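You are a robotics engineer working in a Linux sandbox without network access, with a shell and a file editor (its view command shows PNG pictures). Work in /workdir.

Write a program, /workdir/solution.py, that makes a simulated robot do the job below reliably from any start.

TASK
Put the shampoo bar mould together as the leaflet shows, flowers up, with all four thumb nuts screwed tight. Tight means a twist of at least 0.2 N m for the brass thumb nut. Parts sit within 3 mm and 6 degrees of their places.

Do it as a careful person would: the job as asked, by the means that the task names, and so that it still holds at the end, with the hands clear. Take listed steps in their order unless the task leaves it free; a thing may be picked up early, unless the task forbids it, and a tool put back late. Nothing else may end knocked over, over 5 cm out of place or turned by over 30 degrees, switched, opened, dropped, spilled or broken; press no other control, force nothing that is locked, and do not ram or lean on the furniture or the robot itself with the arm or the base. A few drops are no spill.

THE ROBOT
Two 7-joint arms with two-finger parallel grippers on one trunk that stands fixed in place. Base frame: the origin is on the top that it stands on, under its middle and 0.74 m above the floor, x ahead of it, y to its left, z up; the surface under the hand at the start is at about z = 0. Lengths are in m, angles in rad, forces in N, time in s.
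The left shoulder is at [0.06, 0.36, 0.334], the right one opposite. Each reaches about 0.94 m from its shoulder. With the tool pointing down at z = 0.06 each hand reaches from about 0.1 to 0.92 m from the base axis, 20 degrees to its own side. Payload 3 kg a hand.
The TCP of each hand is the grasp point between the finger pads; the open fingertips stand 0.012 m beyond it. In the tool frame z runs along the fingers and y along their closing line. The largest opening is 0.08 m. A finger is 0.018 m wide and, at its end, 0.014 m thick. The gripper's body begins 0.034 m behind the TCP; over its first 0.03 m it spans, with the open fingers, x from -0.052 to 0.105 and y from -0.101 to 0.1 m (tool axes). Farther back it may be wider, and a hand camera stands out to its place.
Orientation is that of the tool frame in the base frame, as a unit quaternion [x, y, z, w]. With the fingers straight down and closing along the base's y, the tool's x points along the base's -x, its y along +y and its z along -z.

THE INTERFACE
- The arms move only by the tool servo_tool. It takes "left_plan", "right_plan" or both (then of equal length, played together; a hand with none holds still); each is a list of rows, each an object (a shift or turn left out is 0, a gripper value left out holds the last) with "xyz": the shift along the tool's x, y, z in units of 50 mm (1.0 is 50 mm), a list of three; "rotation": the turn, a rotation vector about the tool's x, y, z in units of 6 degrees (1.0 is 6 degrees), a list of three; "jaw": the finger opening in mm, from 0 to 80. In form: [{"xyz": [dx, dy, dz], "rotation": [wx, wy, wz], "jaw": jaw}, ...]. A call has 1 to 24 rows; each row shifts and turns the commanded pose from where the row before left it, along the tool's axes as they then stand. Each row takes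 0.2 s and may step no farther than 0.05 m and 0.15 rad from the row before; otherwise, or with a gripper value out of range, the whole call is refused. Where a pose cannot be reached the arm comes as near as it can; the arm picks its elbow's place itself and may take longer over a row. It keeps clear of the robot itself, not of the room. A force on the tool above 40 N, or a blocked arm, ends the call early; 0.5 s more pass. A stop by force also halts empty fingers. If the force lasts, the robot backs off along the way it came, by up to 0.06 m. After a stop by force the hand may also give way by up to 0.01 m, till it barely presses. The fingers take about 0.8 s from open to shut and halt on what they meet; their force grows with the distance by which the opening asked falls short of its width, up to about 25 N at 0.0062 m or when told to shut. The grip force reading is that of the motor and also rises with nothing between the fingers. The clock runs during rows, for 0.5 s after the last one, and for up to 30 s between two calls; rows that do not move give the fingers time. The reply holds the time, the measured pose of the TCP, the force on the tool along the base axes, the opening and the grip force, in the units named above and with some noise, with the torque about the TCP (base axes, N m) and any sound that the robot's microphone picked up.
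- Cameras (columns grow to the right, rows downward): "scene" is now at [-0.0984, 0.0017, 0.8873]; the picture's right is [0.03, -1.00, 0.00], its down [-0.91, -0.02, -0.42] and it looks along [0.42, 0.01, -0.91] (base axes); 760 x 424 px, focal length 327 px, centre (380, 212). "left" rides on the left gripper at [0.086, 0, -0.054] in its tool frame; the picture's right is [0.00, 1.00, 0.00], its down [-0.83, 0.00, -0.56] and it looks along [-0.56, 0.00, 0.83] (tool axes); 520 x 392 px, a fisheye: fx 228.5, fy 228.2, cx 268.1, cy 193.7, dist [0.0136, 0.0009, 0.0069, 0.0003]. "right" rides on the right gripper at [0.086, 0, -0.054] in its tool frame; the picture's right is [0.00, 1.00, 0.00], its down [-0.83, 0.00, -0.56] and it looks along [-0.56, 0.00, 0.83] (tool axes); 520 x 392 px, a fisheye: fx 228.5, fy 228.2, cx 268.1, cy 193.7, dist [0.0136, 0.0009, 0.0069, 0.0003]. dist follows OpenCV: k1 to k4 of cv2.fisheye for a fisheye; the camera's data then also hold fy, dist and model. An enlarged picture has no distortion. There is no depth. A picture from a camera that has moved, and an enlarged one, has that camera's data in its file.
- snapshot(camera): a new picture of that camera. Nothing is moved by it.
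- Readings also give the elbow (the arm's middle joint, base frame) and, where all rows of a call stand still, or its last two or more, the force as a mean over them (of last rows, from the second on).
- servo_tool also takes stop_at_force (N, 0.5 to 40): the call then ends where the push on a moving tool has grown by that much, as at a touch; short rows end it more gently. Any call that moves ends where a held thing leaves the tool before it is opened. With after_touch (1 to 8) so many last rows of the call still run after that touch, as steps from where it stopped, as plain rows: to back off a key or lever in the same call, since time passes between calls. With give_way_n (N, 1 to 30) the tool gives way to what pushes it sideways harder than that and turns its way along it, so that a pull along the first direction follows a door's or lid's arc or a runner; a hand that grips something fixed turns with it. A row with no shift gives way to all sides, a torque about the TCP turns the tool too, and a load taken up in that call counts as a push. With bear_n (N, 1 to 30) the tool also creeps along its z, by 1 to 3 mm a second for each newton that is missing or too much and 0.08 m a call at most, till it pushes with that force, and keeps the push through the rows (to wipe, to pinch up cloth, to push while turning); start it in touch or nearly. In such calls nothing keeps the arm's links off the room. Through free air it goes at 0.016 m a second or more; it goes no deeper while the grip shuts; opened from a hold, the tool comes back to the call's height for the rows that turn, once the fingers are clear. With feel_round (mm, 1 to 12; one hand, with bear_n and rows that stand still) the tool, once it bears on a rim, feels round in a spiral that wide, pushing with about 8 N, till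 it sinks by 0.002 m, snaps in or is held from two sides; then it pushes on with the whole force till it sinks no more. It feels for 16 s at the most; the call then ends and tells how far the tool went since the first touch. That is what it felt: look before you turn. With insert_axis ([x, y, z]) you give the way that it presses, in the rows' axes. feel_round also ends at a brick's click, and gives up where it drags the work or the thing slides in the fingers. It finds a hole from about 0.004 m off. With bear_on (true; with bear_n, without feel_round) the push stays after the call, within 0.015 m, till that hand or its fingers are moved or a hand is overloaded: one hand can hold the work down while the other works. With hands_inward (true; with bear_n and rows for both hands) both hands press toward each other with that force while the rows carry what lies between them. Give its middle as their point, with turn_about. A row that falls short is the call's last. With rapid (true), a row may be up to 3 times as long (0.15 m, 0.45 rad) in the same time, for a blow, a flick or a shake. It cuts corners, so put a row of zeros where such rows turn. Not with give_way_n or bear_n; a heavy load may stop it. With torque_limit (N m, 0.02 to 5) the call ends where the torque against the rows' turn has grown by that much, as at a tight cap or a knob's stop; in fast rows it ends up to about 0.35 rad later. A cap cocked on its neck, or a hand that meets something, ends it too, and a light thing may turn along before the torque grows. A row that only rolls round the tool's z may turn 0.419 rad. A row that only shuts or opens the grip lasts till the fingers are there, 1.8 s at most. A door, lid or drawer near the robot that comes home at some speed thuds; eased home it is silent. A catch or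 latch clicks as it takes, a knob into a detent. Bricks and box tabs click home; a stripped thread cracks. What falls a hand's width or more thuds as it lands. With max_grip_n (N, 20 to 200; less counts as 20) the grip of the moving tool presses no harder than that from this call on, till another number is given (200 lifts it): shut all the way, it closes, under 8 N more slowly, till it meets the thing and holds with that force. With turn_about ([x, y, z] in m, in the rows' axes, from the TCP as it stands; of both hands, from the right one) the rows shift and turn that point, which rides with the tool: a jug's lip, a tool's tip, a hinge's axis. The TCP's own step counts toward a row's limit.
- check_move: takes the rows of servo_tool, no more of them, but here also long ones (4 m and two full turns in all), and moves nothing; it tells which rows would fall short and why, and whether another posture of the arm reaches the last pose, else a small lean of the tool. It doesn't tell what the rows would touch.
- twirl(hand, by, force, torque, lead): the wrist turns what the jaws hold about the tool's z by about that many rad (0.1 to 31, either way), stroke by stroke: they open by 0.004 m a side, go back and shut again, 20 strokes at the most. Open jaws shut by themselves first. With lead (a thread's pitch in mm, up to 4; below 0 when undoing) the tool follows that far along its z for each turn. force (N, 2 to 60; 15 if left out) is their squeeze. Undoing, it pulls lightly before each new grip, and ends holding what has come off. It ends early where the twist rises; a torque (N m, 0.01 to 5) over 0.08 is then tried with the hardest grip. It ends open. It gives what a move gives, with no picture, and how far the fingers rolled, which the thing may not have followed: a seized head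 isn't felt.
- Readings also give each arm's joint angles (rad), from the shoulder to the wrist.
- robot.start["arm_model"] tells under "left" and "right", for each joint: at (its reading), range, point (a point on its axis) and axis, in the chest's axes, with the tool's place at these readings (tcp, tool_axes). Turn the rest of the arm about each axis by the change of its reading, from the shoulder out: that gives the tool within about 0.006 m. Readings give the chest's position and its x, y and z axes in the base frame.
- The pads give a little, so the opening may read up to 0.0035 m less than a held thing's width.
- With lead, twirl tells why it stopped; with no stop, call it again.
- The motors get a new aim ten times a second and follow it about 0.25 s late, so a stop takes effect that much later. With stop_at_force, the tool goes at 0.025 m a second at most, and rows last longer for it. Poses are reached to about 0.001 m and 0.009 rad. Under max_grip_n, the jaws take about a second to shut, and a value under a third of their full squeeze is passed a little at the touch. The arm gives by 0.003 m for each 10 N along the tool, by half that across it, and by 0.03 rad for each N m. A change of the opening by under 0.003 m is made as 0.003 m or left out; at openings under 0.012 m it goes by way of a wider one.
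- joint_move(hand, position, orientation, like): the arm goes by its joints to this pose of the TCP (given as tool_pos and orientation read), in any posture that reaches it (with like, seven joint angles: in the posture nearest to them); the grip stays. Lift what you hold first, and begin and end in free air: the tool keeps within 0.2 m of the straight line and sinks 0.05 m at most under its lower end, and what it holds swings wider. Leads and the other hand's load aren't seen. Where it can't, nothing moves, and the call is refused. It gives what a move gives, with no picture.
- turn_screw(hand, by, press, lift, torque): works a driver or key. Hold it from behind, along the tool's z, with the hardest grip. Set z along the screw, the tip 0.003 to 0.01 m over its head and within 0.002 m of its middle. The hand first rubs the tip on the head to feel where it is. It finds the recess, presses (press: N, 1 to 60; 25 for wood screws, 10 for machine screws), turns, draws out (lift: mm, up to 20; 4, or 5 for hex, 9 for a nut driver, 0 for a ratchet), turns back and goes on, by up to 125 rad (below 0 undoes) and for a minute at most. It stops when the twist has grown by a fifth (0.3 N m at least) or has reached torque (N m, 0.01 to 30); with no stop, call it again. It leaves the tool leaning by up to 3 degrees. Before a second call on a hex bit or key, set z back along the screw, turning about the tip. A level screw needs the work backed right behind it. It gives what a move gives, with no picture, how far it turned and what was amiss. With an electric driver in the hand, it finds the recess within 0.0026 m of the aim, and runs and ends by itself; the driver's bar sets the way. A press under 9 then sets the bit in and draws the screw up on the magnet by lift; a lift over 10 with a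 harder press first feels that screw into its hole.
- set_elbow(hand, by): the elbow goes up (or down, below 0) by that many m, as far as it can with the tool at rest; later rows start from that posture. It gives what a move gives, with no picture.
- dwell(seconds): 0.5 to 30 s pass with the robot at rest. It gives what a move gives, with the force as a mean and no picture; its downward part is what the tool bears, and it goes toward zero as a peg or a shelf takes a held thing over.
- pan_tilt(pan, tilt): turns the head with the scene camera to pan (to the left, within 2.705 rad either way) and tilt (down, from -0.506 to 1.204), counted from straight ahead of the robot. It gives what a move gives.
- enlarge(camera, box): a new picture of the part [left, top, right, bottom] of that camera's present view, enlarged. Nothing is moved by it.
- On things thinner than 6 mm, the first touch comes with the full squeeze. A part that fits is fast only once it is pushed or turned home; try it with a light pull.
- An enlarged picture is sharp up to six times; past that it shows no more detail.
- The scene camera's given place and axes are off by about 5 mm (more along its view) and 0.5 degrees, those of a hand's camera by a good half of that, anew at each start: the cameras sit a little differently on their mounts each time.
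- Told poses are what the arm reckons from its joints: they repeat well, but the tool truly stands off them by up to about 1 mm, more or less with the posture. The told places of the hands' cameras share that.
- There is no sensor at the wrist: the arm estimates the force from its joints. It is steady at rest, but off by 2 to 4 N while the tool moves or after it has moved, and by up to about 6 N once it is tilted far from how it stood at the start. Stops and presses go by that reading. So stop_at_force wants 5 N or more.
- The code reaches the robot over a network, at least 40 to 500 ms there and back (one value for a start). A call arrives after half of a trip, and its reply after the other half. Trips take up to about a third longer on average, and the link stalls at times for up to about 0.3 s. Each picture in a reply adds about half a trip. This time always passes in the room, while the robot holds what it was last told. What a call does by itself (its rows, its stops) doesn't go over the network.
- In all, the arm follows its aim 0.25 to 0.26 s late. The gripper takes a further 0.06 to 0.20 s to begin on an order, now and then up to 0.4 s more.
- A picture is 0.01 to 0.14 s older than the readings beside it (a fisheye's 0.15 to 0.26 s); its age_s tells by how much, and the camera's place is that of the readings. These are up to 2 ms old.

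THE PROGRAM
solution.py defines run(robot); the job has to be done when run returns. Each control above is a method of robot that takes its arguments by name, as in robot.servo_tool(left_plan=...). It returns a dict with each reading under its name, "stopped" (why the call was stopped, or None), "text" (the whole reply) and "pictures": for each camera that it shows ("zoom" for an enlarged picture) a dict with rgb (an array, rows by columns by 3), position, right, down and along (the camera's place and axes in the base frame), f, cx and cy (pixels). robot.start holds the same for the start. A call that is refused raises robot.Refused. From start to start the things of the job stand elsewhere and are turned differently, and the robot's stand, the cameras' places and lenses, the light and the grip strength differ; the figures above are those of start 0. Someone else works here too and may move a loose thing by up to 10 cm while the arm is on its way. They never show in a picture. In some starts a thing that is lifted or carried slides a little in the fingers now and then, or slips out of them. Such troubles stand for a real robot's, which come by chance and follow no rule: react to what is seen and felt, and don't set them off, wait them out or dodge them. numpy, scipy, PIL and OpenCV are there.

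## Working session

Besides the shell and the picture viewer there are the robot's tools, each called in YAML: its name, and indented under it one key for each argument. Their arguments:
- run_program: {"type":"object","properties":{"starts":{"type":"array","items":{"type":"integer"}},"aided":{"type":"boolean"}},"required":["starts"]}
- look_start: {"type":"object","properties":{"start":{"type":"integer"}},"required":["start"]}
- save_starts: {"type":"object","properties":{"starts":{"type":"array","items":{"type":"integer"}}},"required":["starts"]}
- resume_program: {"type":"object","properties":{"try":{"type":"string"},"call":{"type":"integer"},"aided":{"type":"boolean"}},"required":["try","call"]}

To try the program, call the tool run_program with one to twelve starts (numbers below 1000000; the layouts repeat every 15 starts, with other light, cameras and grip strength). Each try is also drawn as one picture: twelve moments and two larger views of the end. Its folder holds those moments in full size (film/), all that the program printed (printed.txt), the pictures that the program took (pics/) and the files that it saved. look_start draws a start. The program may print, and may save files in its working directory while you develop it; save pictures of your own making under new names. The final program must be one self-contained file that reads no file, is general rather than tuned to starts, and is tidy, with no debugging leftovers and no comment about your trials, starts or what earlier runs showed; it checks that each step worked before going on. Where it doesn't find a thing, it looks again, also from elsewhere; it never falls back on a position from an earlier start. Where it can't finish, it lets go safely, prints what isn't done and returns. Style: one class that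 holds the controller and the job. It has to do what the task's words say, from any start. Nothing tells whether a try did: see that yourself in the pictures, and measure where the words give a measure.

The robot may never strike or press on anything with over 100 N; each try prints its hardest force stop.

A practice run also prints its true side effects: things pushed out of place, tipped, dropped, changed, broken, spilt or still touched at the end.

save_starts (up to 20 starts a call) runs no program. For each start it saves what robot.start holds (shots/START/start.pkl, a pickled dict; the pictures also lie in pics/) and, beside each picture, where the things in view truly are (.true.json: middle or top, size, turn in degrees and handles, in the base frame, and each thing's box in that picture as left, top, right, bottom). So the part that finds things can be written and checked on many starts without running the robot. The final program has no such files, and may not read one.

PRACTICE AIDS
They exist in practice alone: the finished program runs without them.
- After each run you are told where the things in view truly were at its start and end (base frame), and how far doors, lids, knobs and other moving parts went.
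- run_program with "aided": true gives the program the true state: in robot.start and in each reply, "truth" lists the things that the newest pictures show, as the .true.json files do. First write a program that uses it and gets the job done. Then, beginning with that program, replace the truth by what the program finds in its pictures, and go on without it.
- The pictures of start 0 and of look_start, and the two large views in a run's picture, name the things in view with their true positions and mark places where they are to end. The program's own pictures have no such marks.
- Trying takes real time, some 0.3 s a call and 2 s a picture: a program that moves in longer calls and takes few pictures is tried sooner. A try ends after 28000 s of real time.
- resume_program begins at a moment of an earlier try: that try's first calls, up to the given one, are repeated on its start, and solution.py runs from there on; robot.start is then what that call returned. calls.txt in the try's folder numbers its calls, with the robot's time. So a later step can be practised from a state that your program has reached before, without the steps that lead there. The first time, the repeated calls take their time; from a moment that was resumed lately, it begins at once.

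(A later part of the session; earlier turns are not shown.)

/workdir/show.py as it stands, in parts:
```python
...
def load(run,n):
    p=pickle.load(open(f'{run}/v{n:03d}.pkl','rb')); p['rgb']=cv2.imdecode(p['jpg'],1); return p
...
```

```bash
cd /workdir && awk '/TAKE short wall/{c++} c==1' runs/018_start128/log.txt | cut -c1-230 | head -90; grep -h "measure_seated flower" runs/018*/log.txt | cut -c1-200;  grep -h -A1 "measure_seated flower" runs/018*/log.txt | grep proud; python -c "
import json
for t in json.load(open('shots/0/pics/000_scene.true.json'))['things']: print(t)" | head -3
```

```text
TAKE short wall [370.6 273.1   8.1  -0.5  -0.2   0. ] left grip [ 0.  0. 45.  0.  0.  0.] roll 0 cost 2.0 open 26/26 drop 0.0 goal [ 331.5   95.6   22.3 -179.7    0.2   -0. ]
  70 95.5s servo l [361.1  11.4 210.5 -90.2   0.3  -0. ] w 53.4 F [-1.7 -1.   0.4] T [0.23, -0.08, 0.02]  
  71 97.5s joint l [370.3 273.9 209.8  -0.2  -0.2  -0.3] w 53.4 F [-1.3 -2.1 -0.4] T [0.34, -0.08, 0.12]  
  72 98.9s servo l [369.9 273.2 112.7  -0.6  -0.2   0.1] w 34.6 F [-0.9 -0.2  1.1] T [0.01, 0.09, -0.08]  
    fit#63 v27 measure_loose short wall [367.1 271.3   7.9   0.3   0.1   0. ] d [-3.4 -1.8 -0.3  0.   0.1  0.8] sup 0.65 sure 0.56 n 186 truth-est [0.9 0.7 0.6] yaw -0.3 tilt 0
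    fit#64 v27 measure_loose short wall [367.1 271.3   7.9   0.3   0.1   0. ] d [ 0.  -0.  -0.1  0.   0.   0. ] sup 0.65 sure 0.56 n 186 truth-est [0.9 0.7 0.6] yaw -0.3 tilt 0
    fit#65 v27 measure_loose short wall [367.2 317.5   7.9   0.3  -0.2   0.3] d [-3.8 -1.6 -0.3  0.3 -0.1  0.7] sup 0.61 sure 0.60 n 255 truth-est [0.9 0.6 0.6] yaw -0.3 tilt 0
    fit#66 v27 measure_loose long wall [367.8 225.2   7.5   0.3  -0.3  -0.1] d [-2.4 -1.9 -0.7 -0.1 -0.3  0.8] sup 0.78 sure 0.76 n 276 truth-est [0.3 0.7 0.3] yaw -0.3 tilt 0
  74 100.5s servo l [366.6 271.1  77.6   0.5  -0.1   0.1] w 26.2 F [-0.6 -0.8  0.6] T [0.05, 0.04, 0.02]  
    fit#67 v28 measure_loose short wall [367.4 270.5   7.5   0.2  -0.   -0. ] d [ 0.2 -0.8 -0.7 -0.  -0.  -0. ] sup 0.68 sure 0.60 n 202 truth-est [0.6 1.5 1. ] yaw -0.2 tilt 0
    fit#68 v28 measure_loose short wall [367.4 270.5   7.4   0.2  -0.   -0. ] d [ 0.1  0.  -0.1 -0.  -0.  -0. ] sup 0.68 sure 0.59 n 202 truth-est [0.6 1.5 1.1] yaw -0.2 tilt 0
  76 102.5s servo l [367.  270.5  52.1   0.5  -0.1   0.1] w 26.2 F [-2.9  0.2  0.6] T [-0.03, -0.13, 0.1] {'stop_at_force': 8} 
  77 103.6s servo l [367.  270.5  52.   -0.   -0.1   0.1] w 12.2 F [-2.4  0.4  0.7] T [-0.06, -0.09, 0.08]  
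  78 105.1s servo l [366.8 270.7  68.   -0.   -0.2   0.1] w 12.2 F [-0.3 -0.2 -1.2] T [0.05, -0.02, 0.02] {'stop_at_force': 15} 
  79 106.1s servo l [366.5 270.7 113.1  -0.   -0.1   0.1] w 12.2 F [-0.4  0.9 -2.2] T [-0.05, 0.13, 0.12]  
  80 107.2s servo l [366.9 270.9 210.9  -0.   -0.1   0.1] w 12.2 F [ 0.  -0.9 -1. ] T [0.25, 0.18, 0.06]  
  81 111.5s joint l [ 330.8   95.8  209.4 -179.7    0.2   -0.1] w 12.2 F [-1.7  0.7  0.9] T [0.08, 0.09, 0.0]  
    fit#69 v29 measure_base base [333.6  11.4   8.6 -90.   -0.    0. ] d [ 1.6  0.9  0.4 -0.  -0.  -0.3] sup 0.88 sure 0.85 n 407 truth-est [-0.6 -1.4 -0.5] yaw -0.0 tilt 0
    fit#70 v29 measure_held short wall [ 330.2   97.   165.  -179.4    0.4    0.2] d [-0.9 -1.1 -0.6 -0.3  0.1 -0.3] sup 0.71 sure 0.58 n 168 truth-est [-0.  -2.1  0.5] yaw -0.6 tilt 0
    fit#71 v29 measure_held short wall [ 330.2   97.   165.1 -179.4    0.4    0.2] d [-0.8 -1.1 -0.7 -0.3  0.1 -0.3] sup 0.70 sure 0.56 n 168 truth-est [-0.  -2.1  0.4] yaw -0.6 tilt 0
  83 113.3s servo l [334.2  95.4  89.2 179.9   0.1  -0.2] w 12.2 F [0.3 0.9 0.6] T [-0.02, 0.21, 0.09]  
    fit#72 v30 measure_base base [333.7  11.4   8.2 -89.7  -0.1  -0. ] d [ 0.1 -0.  -0.  -0.1  0.   0.3] sup 0.87 sure 0.86 n 569 truth-est [-0.8 -1.5 -0.1] yaw -0.3 tilt 0
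    fit#73 v30 measure_held short wall [ 333.4   96.6   44.7 -179.8    0.1    0.1] d [-1.  -1.  -0.5 -0.4 -0.  -0.3] sup 0.60 sure 0.47 n 170 truth-est [ 0.7 -1.7  0.8] yaw -0.2 tilt 0
    fit#74 v30 measure_held short wall [ 333.4   96.6   44.9 -179.8    0.2    0.2] d [-0.9 -1.  -0.7 -0.4 -0.  -0.3] sup 0.60 sure 0.47 n 170 truth-est [ 0.6 -1.7  0.6] yaw -0.2 tilt 0
  85 114.3s servo l [334.1  95.2  85.3 179.9  -0.   -0.2] w 12.2 F [0.5 2.  0.1] T [-0.22, 0.22, 0.04]  
  86 115.9s servo l [334.   95.2  70.4 179.9  -0.   -0.2] w 12.2 F [ 1.6 -0.4  0.9] T [0.16, 0.35, 0.11] {'stop_at_force': 9} STOP stopped in row 4 (left hand): the force on the tool changed by as much as was asked; the commanded 
    fit#75 v31 measure_base base [334.   11.3   8.6 -89.6  -0.1  -0. ] d [ 0.2 -0.1  0.4 -0.1  0.   0. ] sup 0.89 sure 0.86 n 548 truth-est [-1.  -1.4 -0.6] yaw -0.4 tilt 0
    fit#76 v31 measure_held short wall [ 333.3   96.5   26.1 -179.8    0.3    0.1] d [-0.8 -1.1 -0.7 -0.3  0.2 -0.3] sup 0.57 sure 0.49 n 162 truth-est [-0.2 -1.5  0.4] yaw -0.2 tilt 1
    fit#77 v31 measure_held short wall [ 333.5   96.5   26.2 -179.8    0.4    0.1] d [-0.6 -1.1 -0.8 -0.3  0.3 -0.3] sup 0.56 sure 0.49 n 161 truth-est [-0.3 -1.5  0.3] yaw -0.2 tilt 1
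  88 117.0s servo l [333.6  95.2  89.4 179.9  -0.   -0.2] w 12.2 F [ 0.9 -0.7 -0.2] T [0.2, 0.22, 0.03]  
  89 118.0s servo l [333.6  95.3  89.1 179.9  -0.   -0.2] w 12.2 F [ 1.  -0.5 -0.2] T [0.17, 0.22, 0.03]  
    fit#78 v32 measure_base base [333.8  11.1   9.  -89.7  -0.1  -0. ] d [-0.1 -0.2  0.8 -0.1  0.  -0. ] sup 0.85 sure 0.84 n 569 truth-est [-0.8 -1.2 -1. ] yaw -0.3 tilt 0
    fit#79 v32 measure_held short wall [ 332.8   96.6   44.7 -179.9    0.3    0.1] d [-0.9 -1.1 -0.6 -0.3  0.1 -0.3] sup 0.61 sure 0.50 n 168 truth-est [ 0.3 -1.6  0.8] yaw -0.1 tilt 1
    fit#80 v32 measure_held short wall [ 332.9   96.6   44.9 -179.9    0.4    0.1] d [-0.8 -1.1 -0.8 -0.3  0.2 -0.3] sup 0.61 sure 0.50 n 167 truth-est [ 0.2 -1.7  0.6] yaw -0.1 tilt 1
  91 119.0s servo l [333.7  94.3  86.5 179.9  -0.   -0.2] w 12.2 F [0.5 0.  1.3] T [0.09, 0.23, 0.08]  
  92 120.2s servo l [334.   94.1  81.7 179.8  -0.3  -0.2] w 12.2 F [0.5 0.1 2.4] T [-0.01, 0.23, 0.16] {'stop_at_force': 9} STOP stopped in row 4 (left hand): the force on the tool changed by as much as was asked; the commanded po
    fit#81 v33 measure_base base [334.   11.1   8.8 -89.7  -0.1  -0. ] d [ 0.1  0.   0.6 -0.1  0.   0. ] sup 0.86 sure 0.81 n 570 truth-est [-1.  -1.2 -0.7] yaw -0.3 tilt 0
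    fit#82 v33 measure_held short wall [ 332.8   95.4   37.3 -179.9   -0.3    0.1] d [-1.  -1.1 -0.6 -0.4  0.  -0.3] sup 0.57 sure 0.47 n 168 truth-est [ 0.1 -1.4  1.2] yaw -0.1 tilt 0
    fit#83 v33 measure_held short wall [ 332.9   95.3   37.4 -179.9   -0.2    0.1] d [-0.9 -1.  -0.7 -0.4  0.1 -0.3] sup 0.57 sure 0.46 n 168 truth-est [-0.  -1.4  1.1] yaw -0.1 tilt 0
  94 121.3s servo l [333.7  94.6  89.7 179.8  -0.3  -0.2] w 12.2 F [-0.5  0.8 -0.8] T [-0.05, 0.04, 0.01]  
  95 122.4s servo l [ 335.    95.5   89.8 -179.9   -0.1   -0.2] w 12.2 F [-0.7 -0.3  0.1] T [0.07, 0.05, 0.1]  
    fit#84 v34 measure_base base [333.8  11.2   8.8 -89.8  -0.1  -0.1] d [-0.2  0.1  0.6 -0.1  0.1 -0.2] sup 0.86 sure 0.84 n 568 truth-est [-0.9 -1.3 -0.8] yaw -0.2 tilt 0
    fit#85 v34 measure_held short wall [ 334.1   96.7   45.5 -179.6    0.1    0.2] d [-0.9 -1.  -0.7 -0.4  0.1 -0.3] sup 0.66 sure 0.55 n 168 truth-est [-0.1 -1.8  1. ] yaw -0.4 tilt 0
    fit#86 v34 measure_held short wall [ 334.2   96.7   45.6 -179.6    0.1    0.2] d [-0.8 -1.  -0.8 -0.4  0.1 -0.3] sup 0.65 sure 0.55 n 168 truth-est [-0.1 -1.8  0.9] yaw -0.4 tilt 0
  97 123.4s servo l [ 335.8   95.3   86.4 -179.8   -0.1   -0.2] w 12.2 F [-0.1  0.5  1.1] T [-0.01, 0.1, 0.11]  
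  98 125.3s servo l [ 335.7   95.2   69.7 -179.8    0.2   -0.1] w 12.2 F [-0.4  0.8  2.1] T [-0.1, -0.05, -0.05] {'stop_at_force': 9} STOP stopped in row 5 (left hand): the force on the tool changed by as much as was asked; the co
    fit#87 v35 measure_base base [334.1  11.1   9.2 -89.7  -0.2  -0.1] d [ 0.3 -0.2  1.  -0.2  0.1  0.1] sup 0.86 sure 0.83 n 547 truth-est [-1.1 -1.3 -1.2] yaw -0.3 tilt 0
    fit#88 v35 measure_held short wall [ 335.5   96.3   25.4 -179.5    1.2    0.4] d [-0.5 -1.  -0.7 -0.5  0.8 -0.3] sup 0.52 sure 0.44 n 162 truth-est [ 0.  -1.4  0.1] yaw -0.5 tilt 2
    fit#89 v35 measure_held short wall [ 336.    96.3   25.7 -179.5    1.4    0.3] d [ 0.  -1.  -1.  -0.4  1.1 -0.3] sup 0.52 sure 0.44 n 163 truth-est [-0.3 -1.4 -0.2] yaw -0.5 tilt 2
  100 126.5s servo l [335.5  95.7  89.1 179.7  -0.3  -0.1] w 12.2 F [-0.5 -1.5 -0.9] T [0.19, 0.13, -0.02]  
  101 127.4s servo l [ 334.7   95.5   88.7 -179.8   -0.8   -0.1] w 12.2 F [ 0. -1.  0.] T [0.18, 0.17, 0.03]  
    fit#90 v36 measure_base base [334.1  11.1   8.8 -89.7  -0.1  -0. ] d [ 0.   0.   0.6 -0.1  0.   0. ] sup 0.88 sure 0.86 n 568 truth-est [-1.1 -1.2 -0.8] yaw -0.3 tilt 0
    fit#91 v36 measure_held short wall [ 333.9   96.7   44.4 -179.5    0.3    0.2] d [-0.3 -1.1 -0.7 -0.3  1.  -0.3] sup 0.61 sure 0.48 n 169 truth-est [ 0.2 -1.8  1.1] yaw -0.5 tilt 1
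    fit#92 v36 measure_held short wall [ 334.3   96.7   44.6 -179.6    0.5    0.2] d [ 0.1 -1.1 -0.9 -0.3  1.2 -0.3] sup 0.61 sure 0.49 n 169 truth-est [-0.  -1.8  0.9] yaw -0.4 tilt 1
  103 128.4s servo l [ 333.6   95.6   85.8 -179.8   -0.8   -0.1] w 12.2 F [-0.7 -0.6  2.2] T [0.17, 0.04, 0.04]  
  104 129.9s servo l [ 334.2   95.6   66.9 -179.9   -1.1   -0. ] w 12.2 F [-0.3  1.5  4.7] T [-0.06, 0.31, 0.08] {'stop_at_force': 9} 
    fit#93 v37 measure_base base [334.1  11.3   8.9 -89.6  -0.1  -0.1] d [-0.   0.2  0.7 -0.1  0.1  0. ] sup 0.83 sure 0.80 n 543 truth-est [-1.1 -1.4 -0.8] yaw -0.4 tilt 0
    fit#94 v37 measure_held short wall [ 333.    96.7   22.7 -179.6   -0.3    0.3] d [-0.4 -1.  -0.7 -0.5  0.8 -0.3] sup 0.53 sure 0.42 n 161 truth-est [-0.1 -1.8  0.8] yaw -0.4 tilt 0
    fit#95 v37 measure_held short wall [ 333.4   96.7   22.9 -179.6    0.     0.3] d [ 0.1 -1.  -0.9 -0.4  1.1 -0.3] sup 0.52 sure 0.42 n 161 truth-est [-0.4 -1.8  0.6] yaw -0.4 tilt 0
  106 131.1s servo l [ 333.8   95.5   65.6 -179.9   -1.1   -0.1] w 25.9 F [-0.6  1.7  1.3] T [-0.07, 0.07, 0.16]  
  107 132.5s servo l [ 333.8   95.7  126.4 -179.9   -1.1   -0. ] w 25.9 F [0.1 0.8 0.2] T [-0.06, 0.14, 0.1]  
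    fit#96 v38 measure_base base [334.   11.1   8.7 -89.7  -0.1  -0. ] d [-0.  -0.2  0.5 -0.1  0.  -0.1] sup 0.85 sure 0.83 n 645 truth-est [-1.1 -1.2 -0.6] yaw -0.3 tilt 0
    fit#97 v38 measure_seated short wall [333.8  96.7  22.6   0.4  -0.1   0.1] d [ 0.2  0.4 -1.2  0.2 -0.1  0.1] sup 0.57 sure 0.50 n 180 truth-est [-0.8 -1.6  0.9] yaw -0.4 tilt 0
    proud -0.3
DONE fill short wall fitted 3 call 108 t 132 real 312 s
    fit#44 v20 measure_seated flower plate [301.2  78.7  28.6 -13.3  -0.3  -0.2] d [ 0.4 -0.   0.4 -0.2 -0.3  0.1] sup 0.97 sure 0.97 n 170 truth-est [-0.2 -0.7 -0.4] yaw 0.3 tilt 0
    fit#59 v26 measure_seated flower plate [312.2 130.3  28.8 -13.5   0.3   0.2] d [-0.3  0.2  0.4  0.2  0.2  0.1] sup 0.91 sure 0.88 n 164 truth-est [ 0.8  0.8 -0.6] yaw 0.5 tilt 0
    fit#60 v28 measure_seated flower plate [256.4 109.4  28.8 -83.5   0.4   0.2] d [ 0.4  0.   0.5  0.3 -0.  -0.1] sup 0.86 sure 0.82 n 171 truth-est [ 1.6 -0.4 -0.6] yaw 0.5 tilt 0
    fit#43 v20 measure_seated flower plate [255.7 109.7  29.  -89.8  -0.2  -0.2] d [-0.4 -0.   0.4 -0.2  0.1  0.2] sup 0.81 sure 0.72 n 212 truth-est [-0.7  1.3 -0.8] yaw -0.2 tilt 0
    fit#76 v30 measure_seated flower plate [309.  110.2  29.7 -90.3   0.1   0.3] d [ 0.3  0.2  1.2  0.1 -0.1 -0.2] sup 0.83 sure 0.74 n 166 truth-est [ 1.  -0.2 -1.5] yaw 0.3 tilt 0
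    fit#78 v31 measure_seated flower plate [308.8 110.5  29.4 -90.3   0.5   0.1] d [-0.1  0.5  0.8  0.5  0.1 -0.2] sup 0.86 sure 0.81 n 165 truth-est [ 1.2 -0.4 -1.2] yaw 0.3 tilt 0
    fit#56 v24 measure_seated flower plate [316.3  69.7  28.5 -17.1   0.1  -0.2] d [-0.8 -0.2  0.3 -0.2  0.2 -0.1] sup 0.94 sure 0.94 n 201 truth-est [ 0.7  0.3 -0.3] yaw 0.1 tilt 0
    fit#52 v20 measure_seated flower plate [284.4  98.   28.6 -13.8  -0.4  -0.2] d [ 0.5  0.   0.1 -0.2 -0.5 -0.3] sup 0.94 sure 0.94 n 173 truth-est [-0.3 -0.  -0.4] yaw -0.2 tilt 0
    fit#97 v32 measure_seated flower plate [295.3 149.1  29.2 -13.6   0.2  -0.1] d [-0.2 -0.2  0.1 -0.2  0.2 -0.1] sup 0.95 sure 0.93 n 173 truth-est [ 1.7  0.9 -1. ] yaw 0.6 tilt 0
    fit#46 v20 measure_seated flower plate [306.6  10.9  28.5 -90.5  -0.1  -0. ] d [-0.1  0.1  0.2 -0.2 -0.1 -0.1] sup 0.84 sure 0.72 n 212 truth-est [-0.6  0.1 -0.3] yaw 0.5 tilt 0
    fit#62 v26 measure_seated flower plate [359.3  11.4  28.7 -89.8   0.2   0.1] d [ 0.4  0.8  0.5  0.2  0.1 -0.1] sup 0.93 sure 0.88 n 165 truth-est [ 1.7 -0.4 -0.5] yaw -0.2 tilt 0
    fit#44 v20 measure_seated flower plate [316.2  87.9  28.8   0.4   0.1  -0. ] d [ 0.2  0.3  0.2 -0.1  0.1 -0.2] sup 0.96 sure 0.95 n 174 truth-est [ 0.8  1.1 -0.6] yaw 0.6 tilt 0
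    fit#59 v26 measure_seated flower plate [316.  142.3  28.9   0.4   0.5   0.1] d [-0.1 -0.1  0.8  0.1  0.6  0.1] sup 0.92 sure 0.87 n 168 truth-est [-0.  -0.3 -0.7] yaw 0.6 tilt 0
    fit#49 v20 measure_seated flower plate [329.  106.5  29.   17.5   0.2   0.1] d [-0.   0.4  0.2 -0.   0.2 -0. ] sup 0.95 sure 0.93 n 168 truth-est [ 1.   0.5 -0.8] yaw 0.5 tilt 0
    fit#65 v26 measure_seated flower plate [312.1 157.6  29.1  17.5   0.5  -0.1] d [-0.2 -0.   1.1 -0.1  0.5 -0. ] sup 0.91 sure 0.88 n 168 truth-est [ 0.9  0.4 -0.9] yaw 0.5 tilt 0
    fit#67 v27 measure_seated flower plate [312.  157.8  29.1  17.5   0.4  -0.1] d [-0.3  0.   1.  -0.2  0.5 -0.1] sup 0.92 sure 0.89 n 168 truth-est [ 1.   1.2 -0.9] yaw 0.5 tilt 0
    fit#69 v28 measure_seated flower plate [311.8 157.6  29.2  17.5   0.2  -0.1] d [-0.3  0.   1.1 -0.1  0.4 -0.1] sup 0.92 sure 0.90 n 169 truth-est [ 1.2  0.3 -1. ] yaw 0.5 tilt 0
    proud 1.7
    proud 1.6
    proud 1.8
    proud 1.4
    proud 2.0
    proud 2.3
    proud 1.3
    proud 1.7
    proud 1.1
    proud 1.2
    proud 1.6
    proud 1.2
    proud 2.3
    proud 1.2
    proud 2.6
    proud 2.6
    proud 2.4
{'name': 'mould base', 'centre': [0.307, 0.104, 0.053], 'size': [0.236, 0.19, 0.09], 'yaw': 167.0, 'tilt': 0, 'foot_top_z': [0.008, 0.098], 'box': [304, 157, 390, 252]}
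{'name': 'flower plate', 'centre': [0.428, -0.07, 0.013], 'size': [0.156, 0.048, 0.01], 'yaw': 0.0, 'tilt': 0, 'foot_top_z': [0.008, 0.018], 'box': [399, 151, 415, 197]}
{'name': 'short wall', 'centre': [0.368, 0.372, 0.034], 'size': [0.152, 0.012, 0.051], 'yaw': 0.0, 'tilt': 0, 'foot_top_z': [0.008, 0.059], 'box': [250, 157, 269, 210]}
```

```bash
cd /workdir && ls && wc -l src/*.py && cat build.sh && cat src/a_geometry.py src/b_shapes.py
```

```text
build.sh
dev.py
kin.py
lib0.py
mont.py
pics
plantest.py
rect.py
runs
shots
show.py
solution.py
src
start0
t1.py
t10.py
t11.py
t12.py
t13.py
t14.py
t15.py
t16.py
t17.py
t18.py
t19.py
t2.py
t20.py
t21.py
t22.py
t23.py
t24.py
t25.py
t26.py
t27.py
t3.py
t4.py
t5.py
t6.py
t7.py
t8.py
t9.py
tmp
  131 src/a_geometry.py
  163 src/b_shapes.py
  212 src/c_edges.py
  191 src/d_search.py
  141 src/e_arm.py
  791 src/m_job.py
  121 src/y_log.py
 1750 total
#!/bin/bash
# build.sh log|final|extra.py [state.pkl]
cd /workdir
case $1 in
 log) cat src/[a-x]_*.py src/y_log.py > solution.py;;
 final) cat src/[a-x]_*.py > solution.py;;
 *) cat src/[a-x]_*.py src/y_log.py $1 > solution.py
    [ -n "$2" ] && python -c "
import base64,zlib,sys
print('BLOB = %r' % base64.b64encode(zlib.compress(open('$2','rb').read())).decode())" >> solution.py;;
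esac
python -c "import ast;ast.parse(open('solution.py').read())" && wc -l solution.py
"""Put the shampoo bar mould together as its leaflet shows.

Parts are found by their colour and outline, measured by fitting their known shapes to the
edges in the pictures, carried to their seats on the base and checked there.
"""
import functools
import itertools
from types import SimpleNamespace as Record

import cv2
import numpy as np
from scipy.spatial.transform import Rotation

MM = 0.001
DEG = np.pi / 180
UP = np.array([0.0, 0.0, 1.0])


# ---------------------------------------------------------------- poses and boxes

def changed(record, **fields):
    return Record(**{**vars(record), **fields})


def frame(xyz=(0, 0, 0), yaw=0.0, pitch=0.0, roll=0.0):
    """A pose as a 4 x 4 matrix."""
    pose = np.eye(4)
    pose[:3, :3] = Rotation.from_euler("ZYX", [yaw, pitch, roll]).as_matrix()
    pose[:3, 3] = xyz
    return pose


def inverse(pose):
    return np.linalg.inv(pose)


def apply(pose, points):
    return np.asarray(points, float) @ pose[:3, :3].T + pose[:3, 3]


def shifted(pose, by):
    moved = pose.copy()
    moved[:3, 3] += by
    return moved


def nudged(pose, twist, axes, about):
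    """The pose shifted by twist[:3] and turned by twist[3:] about a point, in the given axes."""
    turn = Rotation.from_rotvec(axes @ twist[3:]).as_matrix()
    moved = np.eye(4)
    moved[:3, :3] = turn @ pose[:3, :3]
    moved[:3, 3] = about + turn @ (pose[:3, 3] - about) + axes @ twist[:3]
    return moved


def turn_between(first, second):
    """The rotation vector from one pose to another, in the axes that both are given in."""
    return Rotation.from_matrix(second[:3, :3] @ first[:3, :3].T).as_rotvec()


def apart(first, second, lever):
    """How far two poses differ at a point that lies the lever's length from their origin."""
    return np.linalg.norm(np.r_[(first - second)[:3, 3], lever * turn_between(first, second)])


def unit(vectors):
    return vectors / (np.linalg.norm(vectors, axis=-1, keepdims=True) + 1e-12)


def wrap(angle, period=2 * np.pi):
    return (angle + period / 2) % period - period / 2


def heading(pose):
    return np.arctan2(pose[1, 0], pose[0, 0])


def blocks(limits):
    """Boxes from rows of (x0, x1, y0, y1, z0, z1) in mm. A box is centre, half size and axes."""
    limits = np.sort(np.array(limits, float).reshape(-1, 3, 2), axis=2) * MM
    axes = np.tile(np.eye(3).ravel(), (len(limits), 1))
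    return np.hstack([limits.mean(2), (limits[..., 1] - limits[..., 0]) / 2, axes])


def placed(boxes, pose, grow=0.0):
    axes = pose[:3, :3] @ boxes[:, 6:].reshape(-1, 3, 3)
    return np.hstack([apply(pose, boxes[:, :3]), boxes[:, 3:6] + grow, axes.reshape(-1, 9)])


def joined(groups):
    return np.vstack([np.zeros((0, 15))] + list(groups))


def corners(boxes):
    signs = np.array(list(itertools.product((-1, 1), repeat=3)))
    offsets = np.einsum("bij,bkj->bki", boxes[:, 6:].reshape(-1, 3, 3), signs * boxes[:, None, 3:6])
    return boxes[:, None, :3] + offsets


def gap(first, second, far=0.03):
    """The least distance between two sets of boxes, below 0 where they overlap, at most far."""
    extent = [np.einsum("bij,bj->bi", np.abs(b[:, 6:].reshape(-1, 3, 3)), b[:, 3:6])
              for b in (first, second)]
    apart = np.abs(first[:, None, :3] - second[None, :, :3]) - extent[0][:, None] - extent[1][None]
    rows, columns = np.nonzero(apart.max(2) < far)
    if not len(rows):
        return far
    first, second = first[rows], second[columns]
    a, b = (boxes[:, 6:].reshape(-1, 3, 3).transpose(0, 2, 1) for boxes in (first, second))
    across = np.cross(a[:, :, None], b[:, None]).reshape(-1, 9, 3)
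    across = np.where(np.linalg.norm(across, axis=2, keepdims=True) > 1e-4, unit(across), a[:, :1])
    axes = np.concatenate([a, b, across], axis=1)
    distance = np.abs(np.einsum("pki,pi->pk", axes, first[:, :3] - second[:, :3]))
    for sides, boxes in ((a, first), (b, second)):
        distance -= np.einsum("pkj,pj->pk", np.abs(axes @ sides.transpose(0, 2, 1)), boxes[:, 3:6])
    return min(far, distance.max(1).min())


def hidden(points, eye, boxes):
    """Which points a box hides from the eye."""
    covered = np.zeros(len(points), bool)
    rays = points - eye
    for box in boxes:
        axes = box[6:].reshape(3, 3)
        start, step = (eye - box[:3]) @ axes, rays @ axes + 1e-12
        near, far = (-box[3:6] - start) / step, (box[3:6] - start) / step
        enter, leave = np.minimum(near, far).max(1), np.maximum(near, far).min(1)
        covered |= (enter < leave) & (enter < 1) & (leave > 0)
    return covered


# ---------------------------------------------------------------- the kit, in mm
# A part's frame lies in the middle of its underside, x along its length and z up.
# An edge sample is a row of point, direction, the normals of its two faces, the ways across
# these faces, and the radius of a round side whose outline it stands for.

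SPACING = 2.0
MAT = 8.2
BOARD = 19.5
ROD_TOP = 90.0
RODS = [(x, y) for x in (-100.1, 100.1) for y in (-76.2, 76.2)]
PINS = [(x, y) for x in (-54.0, 54.0) for y in (-27.0, 27.0)]


def samples(points, along, normals, ways, radius=0.0):
    columns = [np.asarray(points) * MM, along, *normals, *(np.asarray(way) * MM for way in ways)]
    rows = np.hstack([np.broadcast_to(column, (len(points), 3)) for column in columns])
    return np.hstack([rows, np.full((len(rows), 1), radius * MM)])


def line(start, end, normals, ways, radius=0.0):
    start, end = np.array(start, float), np.array(end, float)
    length = np.linalg.norm(end - start)
    count = int(length / SPACING) if length > 2.5 else 0
    points = start + np.outer((np.arange(count) + 0.5) / max(count, 1), end - start)
    return samples(points, unit(end - start), normals, ways, radius)


def rim(centre, radius, side, width, depth, face=1):
    """The rim of a disc (side 1) or a hole (side -1) on the top (face 1) or underside (face -1)."""
    angles = np.linspace(0, 2 * np.pi, max(16, int(2 * np.pi * radius / SPACING)), endpoint=False)
    out = np.stack([np.cos(angles), np.sin(angles), 0 * angles], 1)
    return samples(np.array(centre) + radius * out, np.cross(UP, out), (face * UP, side * out),
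                   (-side * width * out, -face * depth * UP))


def post(x, y, radius, low, high):
    none = (np.zeros(3), np.zeros(3))
    return np.vstack([line((x, y, low), (x, y, high), none, none, side * radius)
                      for side in (-1, 1)])


def prism(outline, thickness):
    """The edges of a board whose face has this outline of (x, z), running anticlockwise."""
    outline = np.insert(np.array(outline, float), 1, 0.0, axis=1)
    ahead, behind = np.roll(outline, -1, 0) - outline, np.roll(outline, 1, 0) - outline
    outward = unit(np.cross([0, 1, 0], ahead))
    half = np.array([0, thickness / 2, 0])
    edges = []
    for index, corner in enumerate(outline):
        for side in (-1, 1):
            edges.append(line(corner + side * half, corner + ahead[index] + side * half,
                              (side * unit(half), outward[index]),
                              (-min(12, np.ptp(outline[:, 2])) * outward[index], -2 * side * half)))
        edges.append(line(corner - half, corner + half, (outward[index], outward[index - 1]),
                          (ahead[index], behind[index])))
    return np.vstack(edges)


def shape(size, edges, limits):
    size = np.array(size) * MM
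    return Record(size=size, middle=size * UP / 2, edges=np.vstack(edges), boxes=blocks(limits))


def panel(length, thickness, height, upper=(), lower=(), ears=(0, 0), bevel=1.5):
    """A wall or divider with notches (middle, width, depth) and ears (length, height)."""
    def notched(notches, level, way):
        points = []
        for middle, width, depth in sorted(notches, reverse=way < 0):
            first, last = middle - way * width / 2, middle + way * width / 2
            points += [(first - way * bevel, level), (first, level + way * bevel),
                       (first, level + way * depth), (last, level + way * depth),
                       (last, level + way * bevel), (last + way * bevel, level)]
        return points

    end, body, shoulder = length / 2, length / 2 - ears[0], height - ears[1]
    side = [(body, 0), (body, shoulder), (end, shoulder)] if ears[0] else [(end, 0)]
    outline = (notched(lower, 0, 1) + side + [(end, height)] + notched(upper, height, -1)
               + [(-end, height)] + [(-x, z) for x, z in side[::-1]])
    cuts = sorted({-end, -body, body, end} | {middle + way * width / 2 for way in (-1, 1)
                                              for middle, width, _ in (*upper, *lower)})
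    limits = []
    for first, last in zip(cuts, cuts[1:]):
        cut = [sum(depth for middle, width, depth in notches
                   if abs(first + last - 2 * middle) < width) for notches in (lower, upper)]
        low = shoulder if abs(first + last) > 2 * body else cut[0]
        limits.append((first, last, -thickness / 2, thickness / 2, low, height - cut[1]))
    return shape((length, thickness, height), [prism(outline, thickness)], limits)


def slab(length, width, height):
    outline = [(-length / 2, 0), (length / 2, 0), (length / 2, height), (-length / 2, height)]
    return prism(outline, width), (-length / 2, length / 2, -width / 2, width / 2, 0, height)


def drilled(length, width, height, hole_at, radius):
    edges, limits = slab(length, width, height)
    holes = [rim((x, 0, z), radius, -1, 6, 50, face) for x in (-hole_at, hole_at)
             for z, face in ((0, -1), (height, 1))]
    return shape((length, width, height), [edges] + holes, [limits])


def mould_base():
    edges, limits = slab(236, 190, BOARD)
    rods = [post(x, y, 3, BOARD + 6, ROD_TOP - 3) for x, y in RODS]
    posts = [(x - 2, x + 2, y - 2, y + 2, BOARD, top)
             for places, top in ((RODS, ROD_TOP), (PINS, BOARD + 10)) for x, y in places]
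    return shape((236, 190, BOARD), [edges] + rods, [limits] + posts)


def thumb_nut():
    rims = [rim((0, 0, 14), 11.25, 1, 8, 50), rim((0, 0, 14), 3.3, -1, 8, 50)]
    return shape((26, 26, 14), rims, [(-10.5, 10.5, -4, 4, 0, 14), (-4, 4, -10.5, 10.5, 0, 14),
                                      (-8, 8, -8, 8, 0, 14)])


SHAPES = {
    "base": mould_base(),
    "flower plate": drilled(156, 48, 9.6, 54, 3.5),
    "short wall": panel(152, 12, 51, upper=[(-58.2, 13.2, 23.3), (0, 5, 16), (58.2, 13.2, 23.3)]),
    "long wall": panel(220, 12, 46.3, upper=[(-27, 5, 15.6), (27, 5, 15.6)],
                       lower=[(-85.15, 13.2, 23.3), (85.15, 13.2, 23.3)]),
    "long divider": panel(182, 4, 45.8, upper=[(-27, 5, 18.5), (27, 5, 18.5)], ears=(12.7, 15.1)),
    "short divider": panel(128, 4, 35, lower=[(0, 5, 17.5)], ears=(12.8, 14.4)),
    "clamp bar": drilled(176, 20, 12, 76.2, 3.75),
    "thumb nut": thumb_nut(),
    "leaflet": panel(423.5, 1, 300),
    "mat": panel(320, 800, MAT),
}


def boxes_of(part):
    return placed(SHAPES[part.kind].boxes, part.pose)


def holder_boxes(divider):
    """The low holders that a divider stands in at first."""
    half = SHAPES[divider.kind].size[0] / 2 / MM - 22
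    return placed(blocks([(-half, half, -10, 10, 0, 10)]), divider.pose)


def on_mat(pose):
    """The pose laid level on the mat."""
    return frame([*pose[:2, 3], MAT * MM], heading(pose))


def make_seat(kind, x, y, level, yaw, entry, drop, proud=2.0):
    """A part's place on the base, with three heights over it: where the part first meets its
    guides, from where it may be left to slide down them, and where it may come to rest."""
    return Record(kind=kind, pose=frame(np.array([x, y, BOARD + level]) * MM, yaw * DEG),
                  entry=entry * MM, drop=drop * MM, proud=proud * MM)


SEATS = [
    *(make_seat("flower plate", 0, y, 0, 0, 10, 6.5) for y in (-27, 27)),
    *(make_seat("short wall", x, 0, -5, 90, 15, 1.5) for x in (-85.15, 85.15)),
    *(make_seat("long wall", 0, y, 0, 0, 46, 6) for y in (-58.2, 58.2)),
    make_seat("long divider", 0, 0, 0, 0, 46, 4),
    *(make_seat("short divider", x, 0, 10.2, 90, 36, 6) for x in (-27, 27)),
    *(make_seat("clamp bar", x, 0, 46.8, 90, 24, 10) for x in (-100.1, 100.1)),
    *(make_seat("thumb nut", x, y, 59.0, 0, 11.5, 5.8, 7) for x, y in RODS),
]
```

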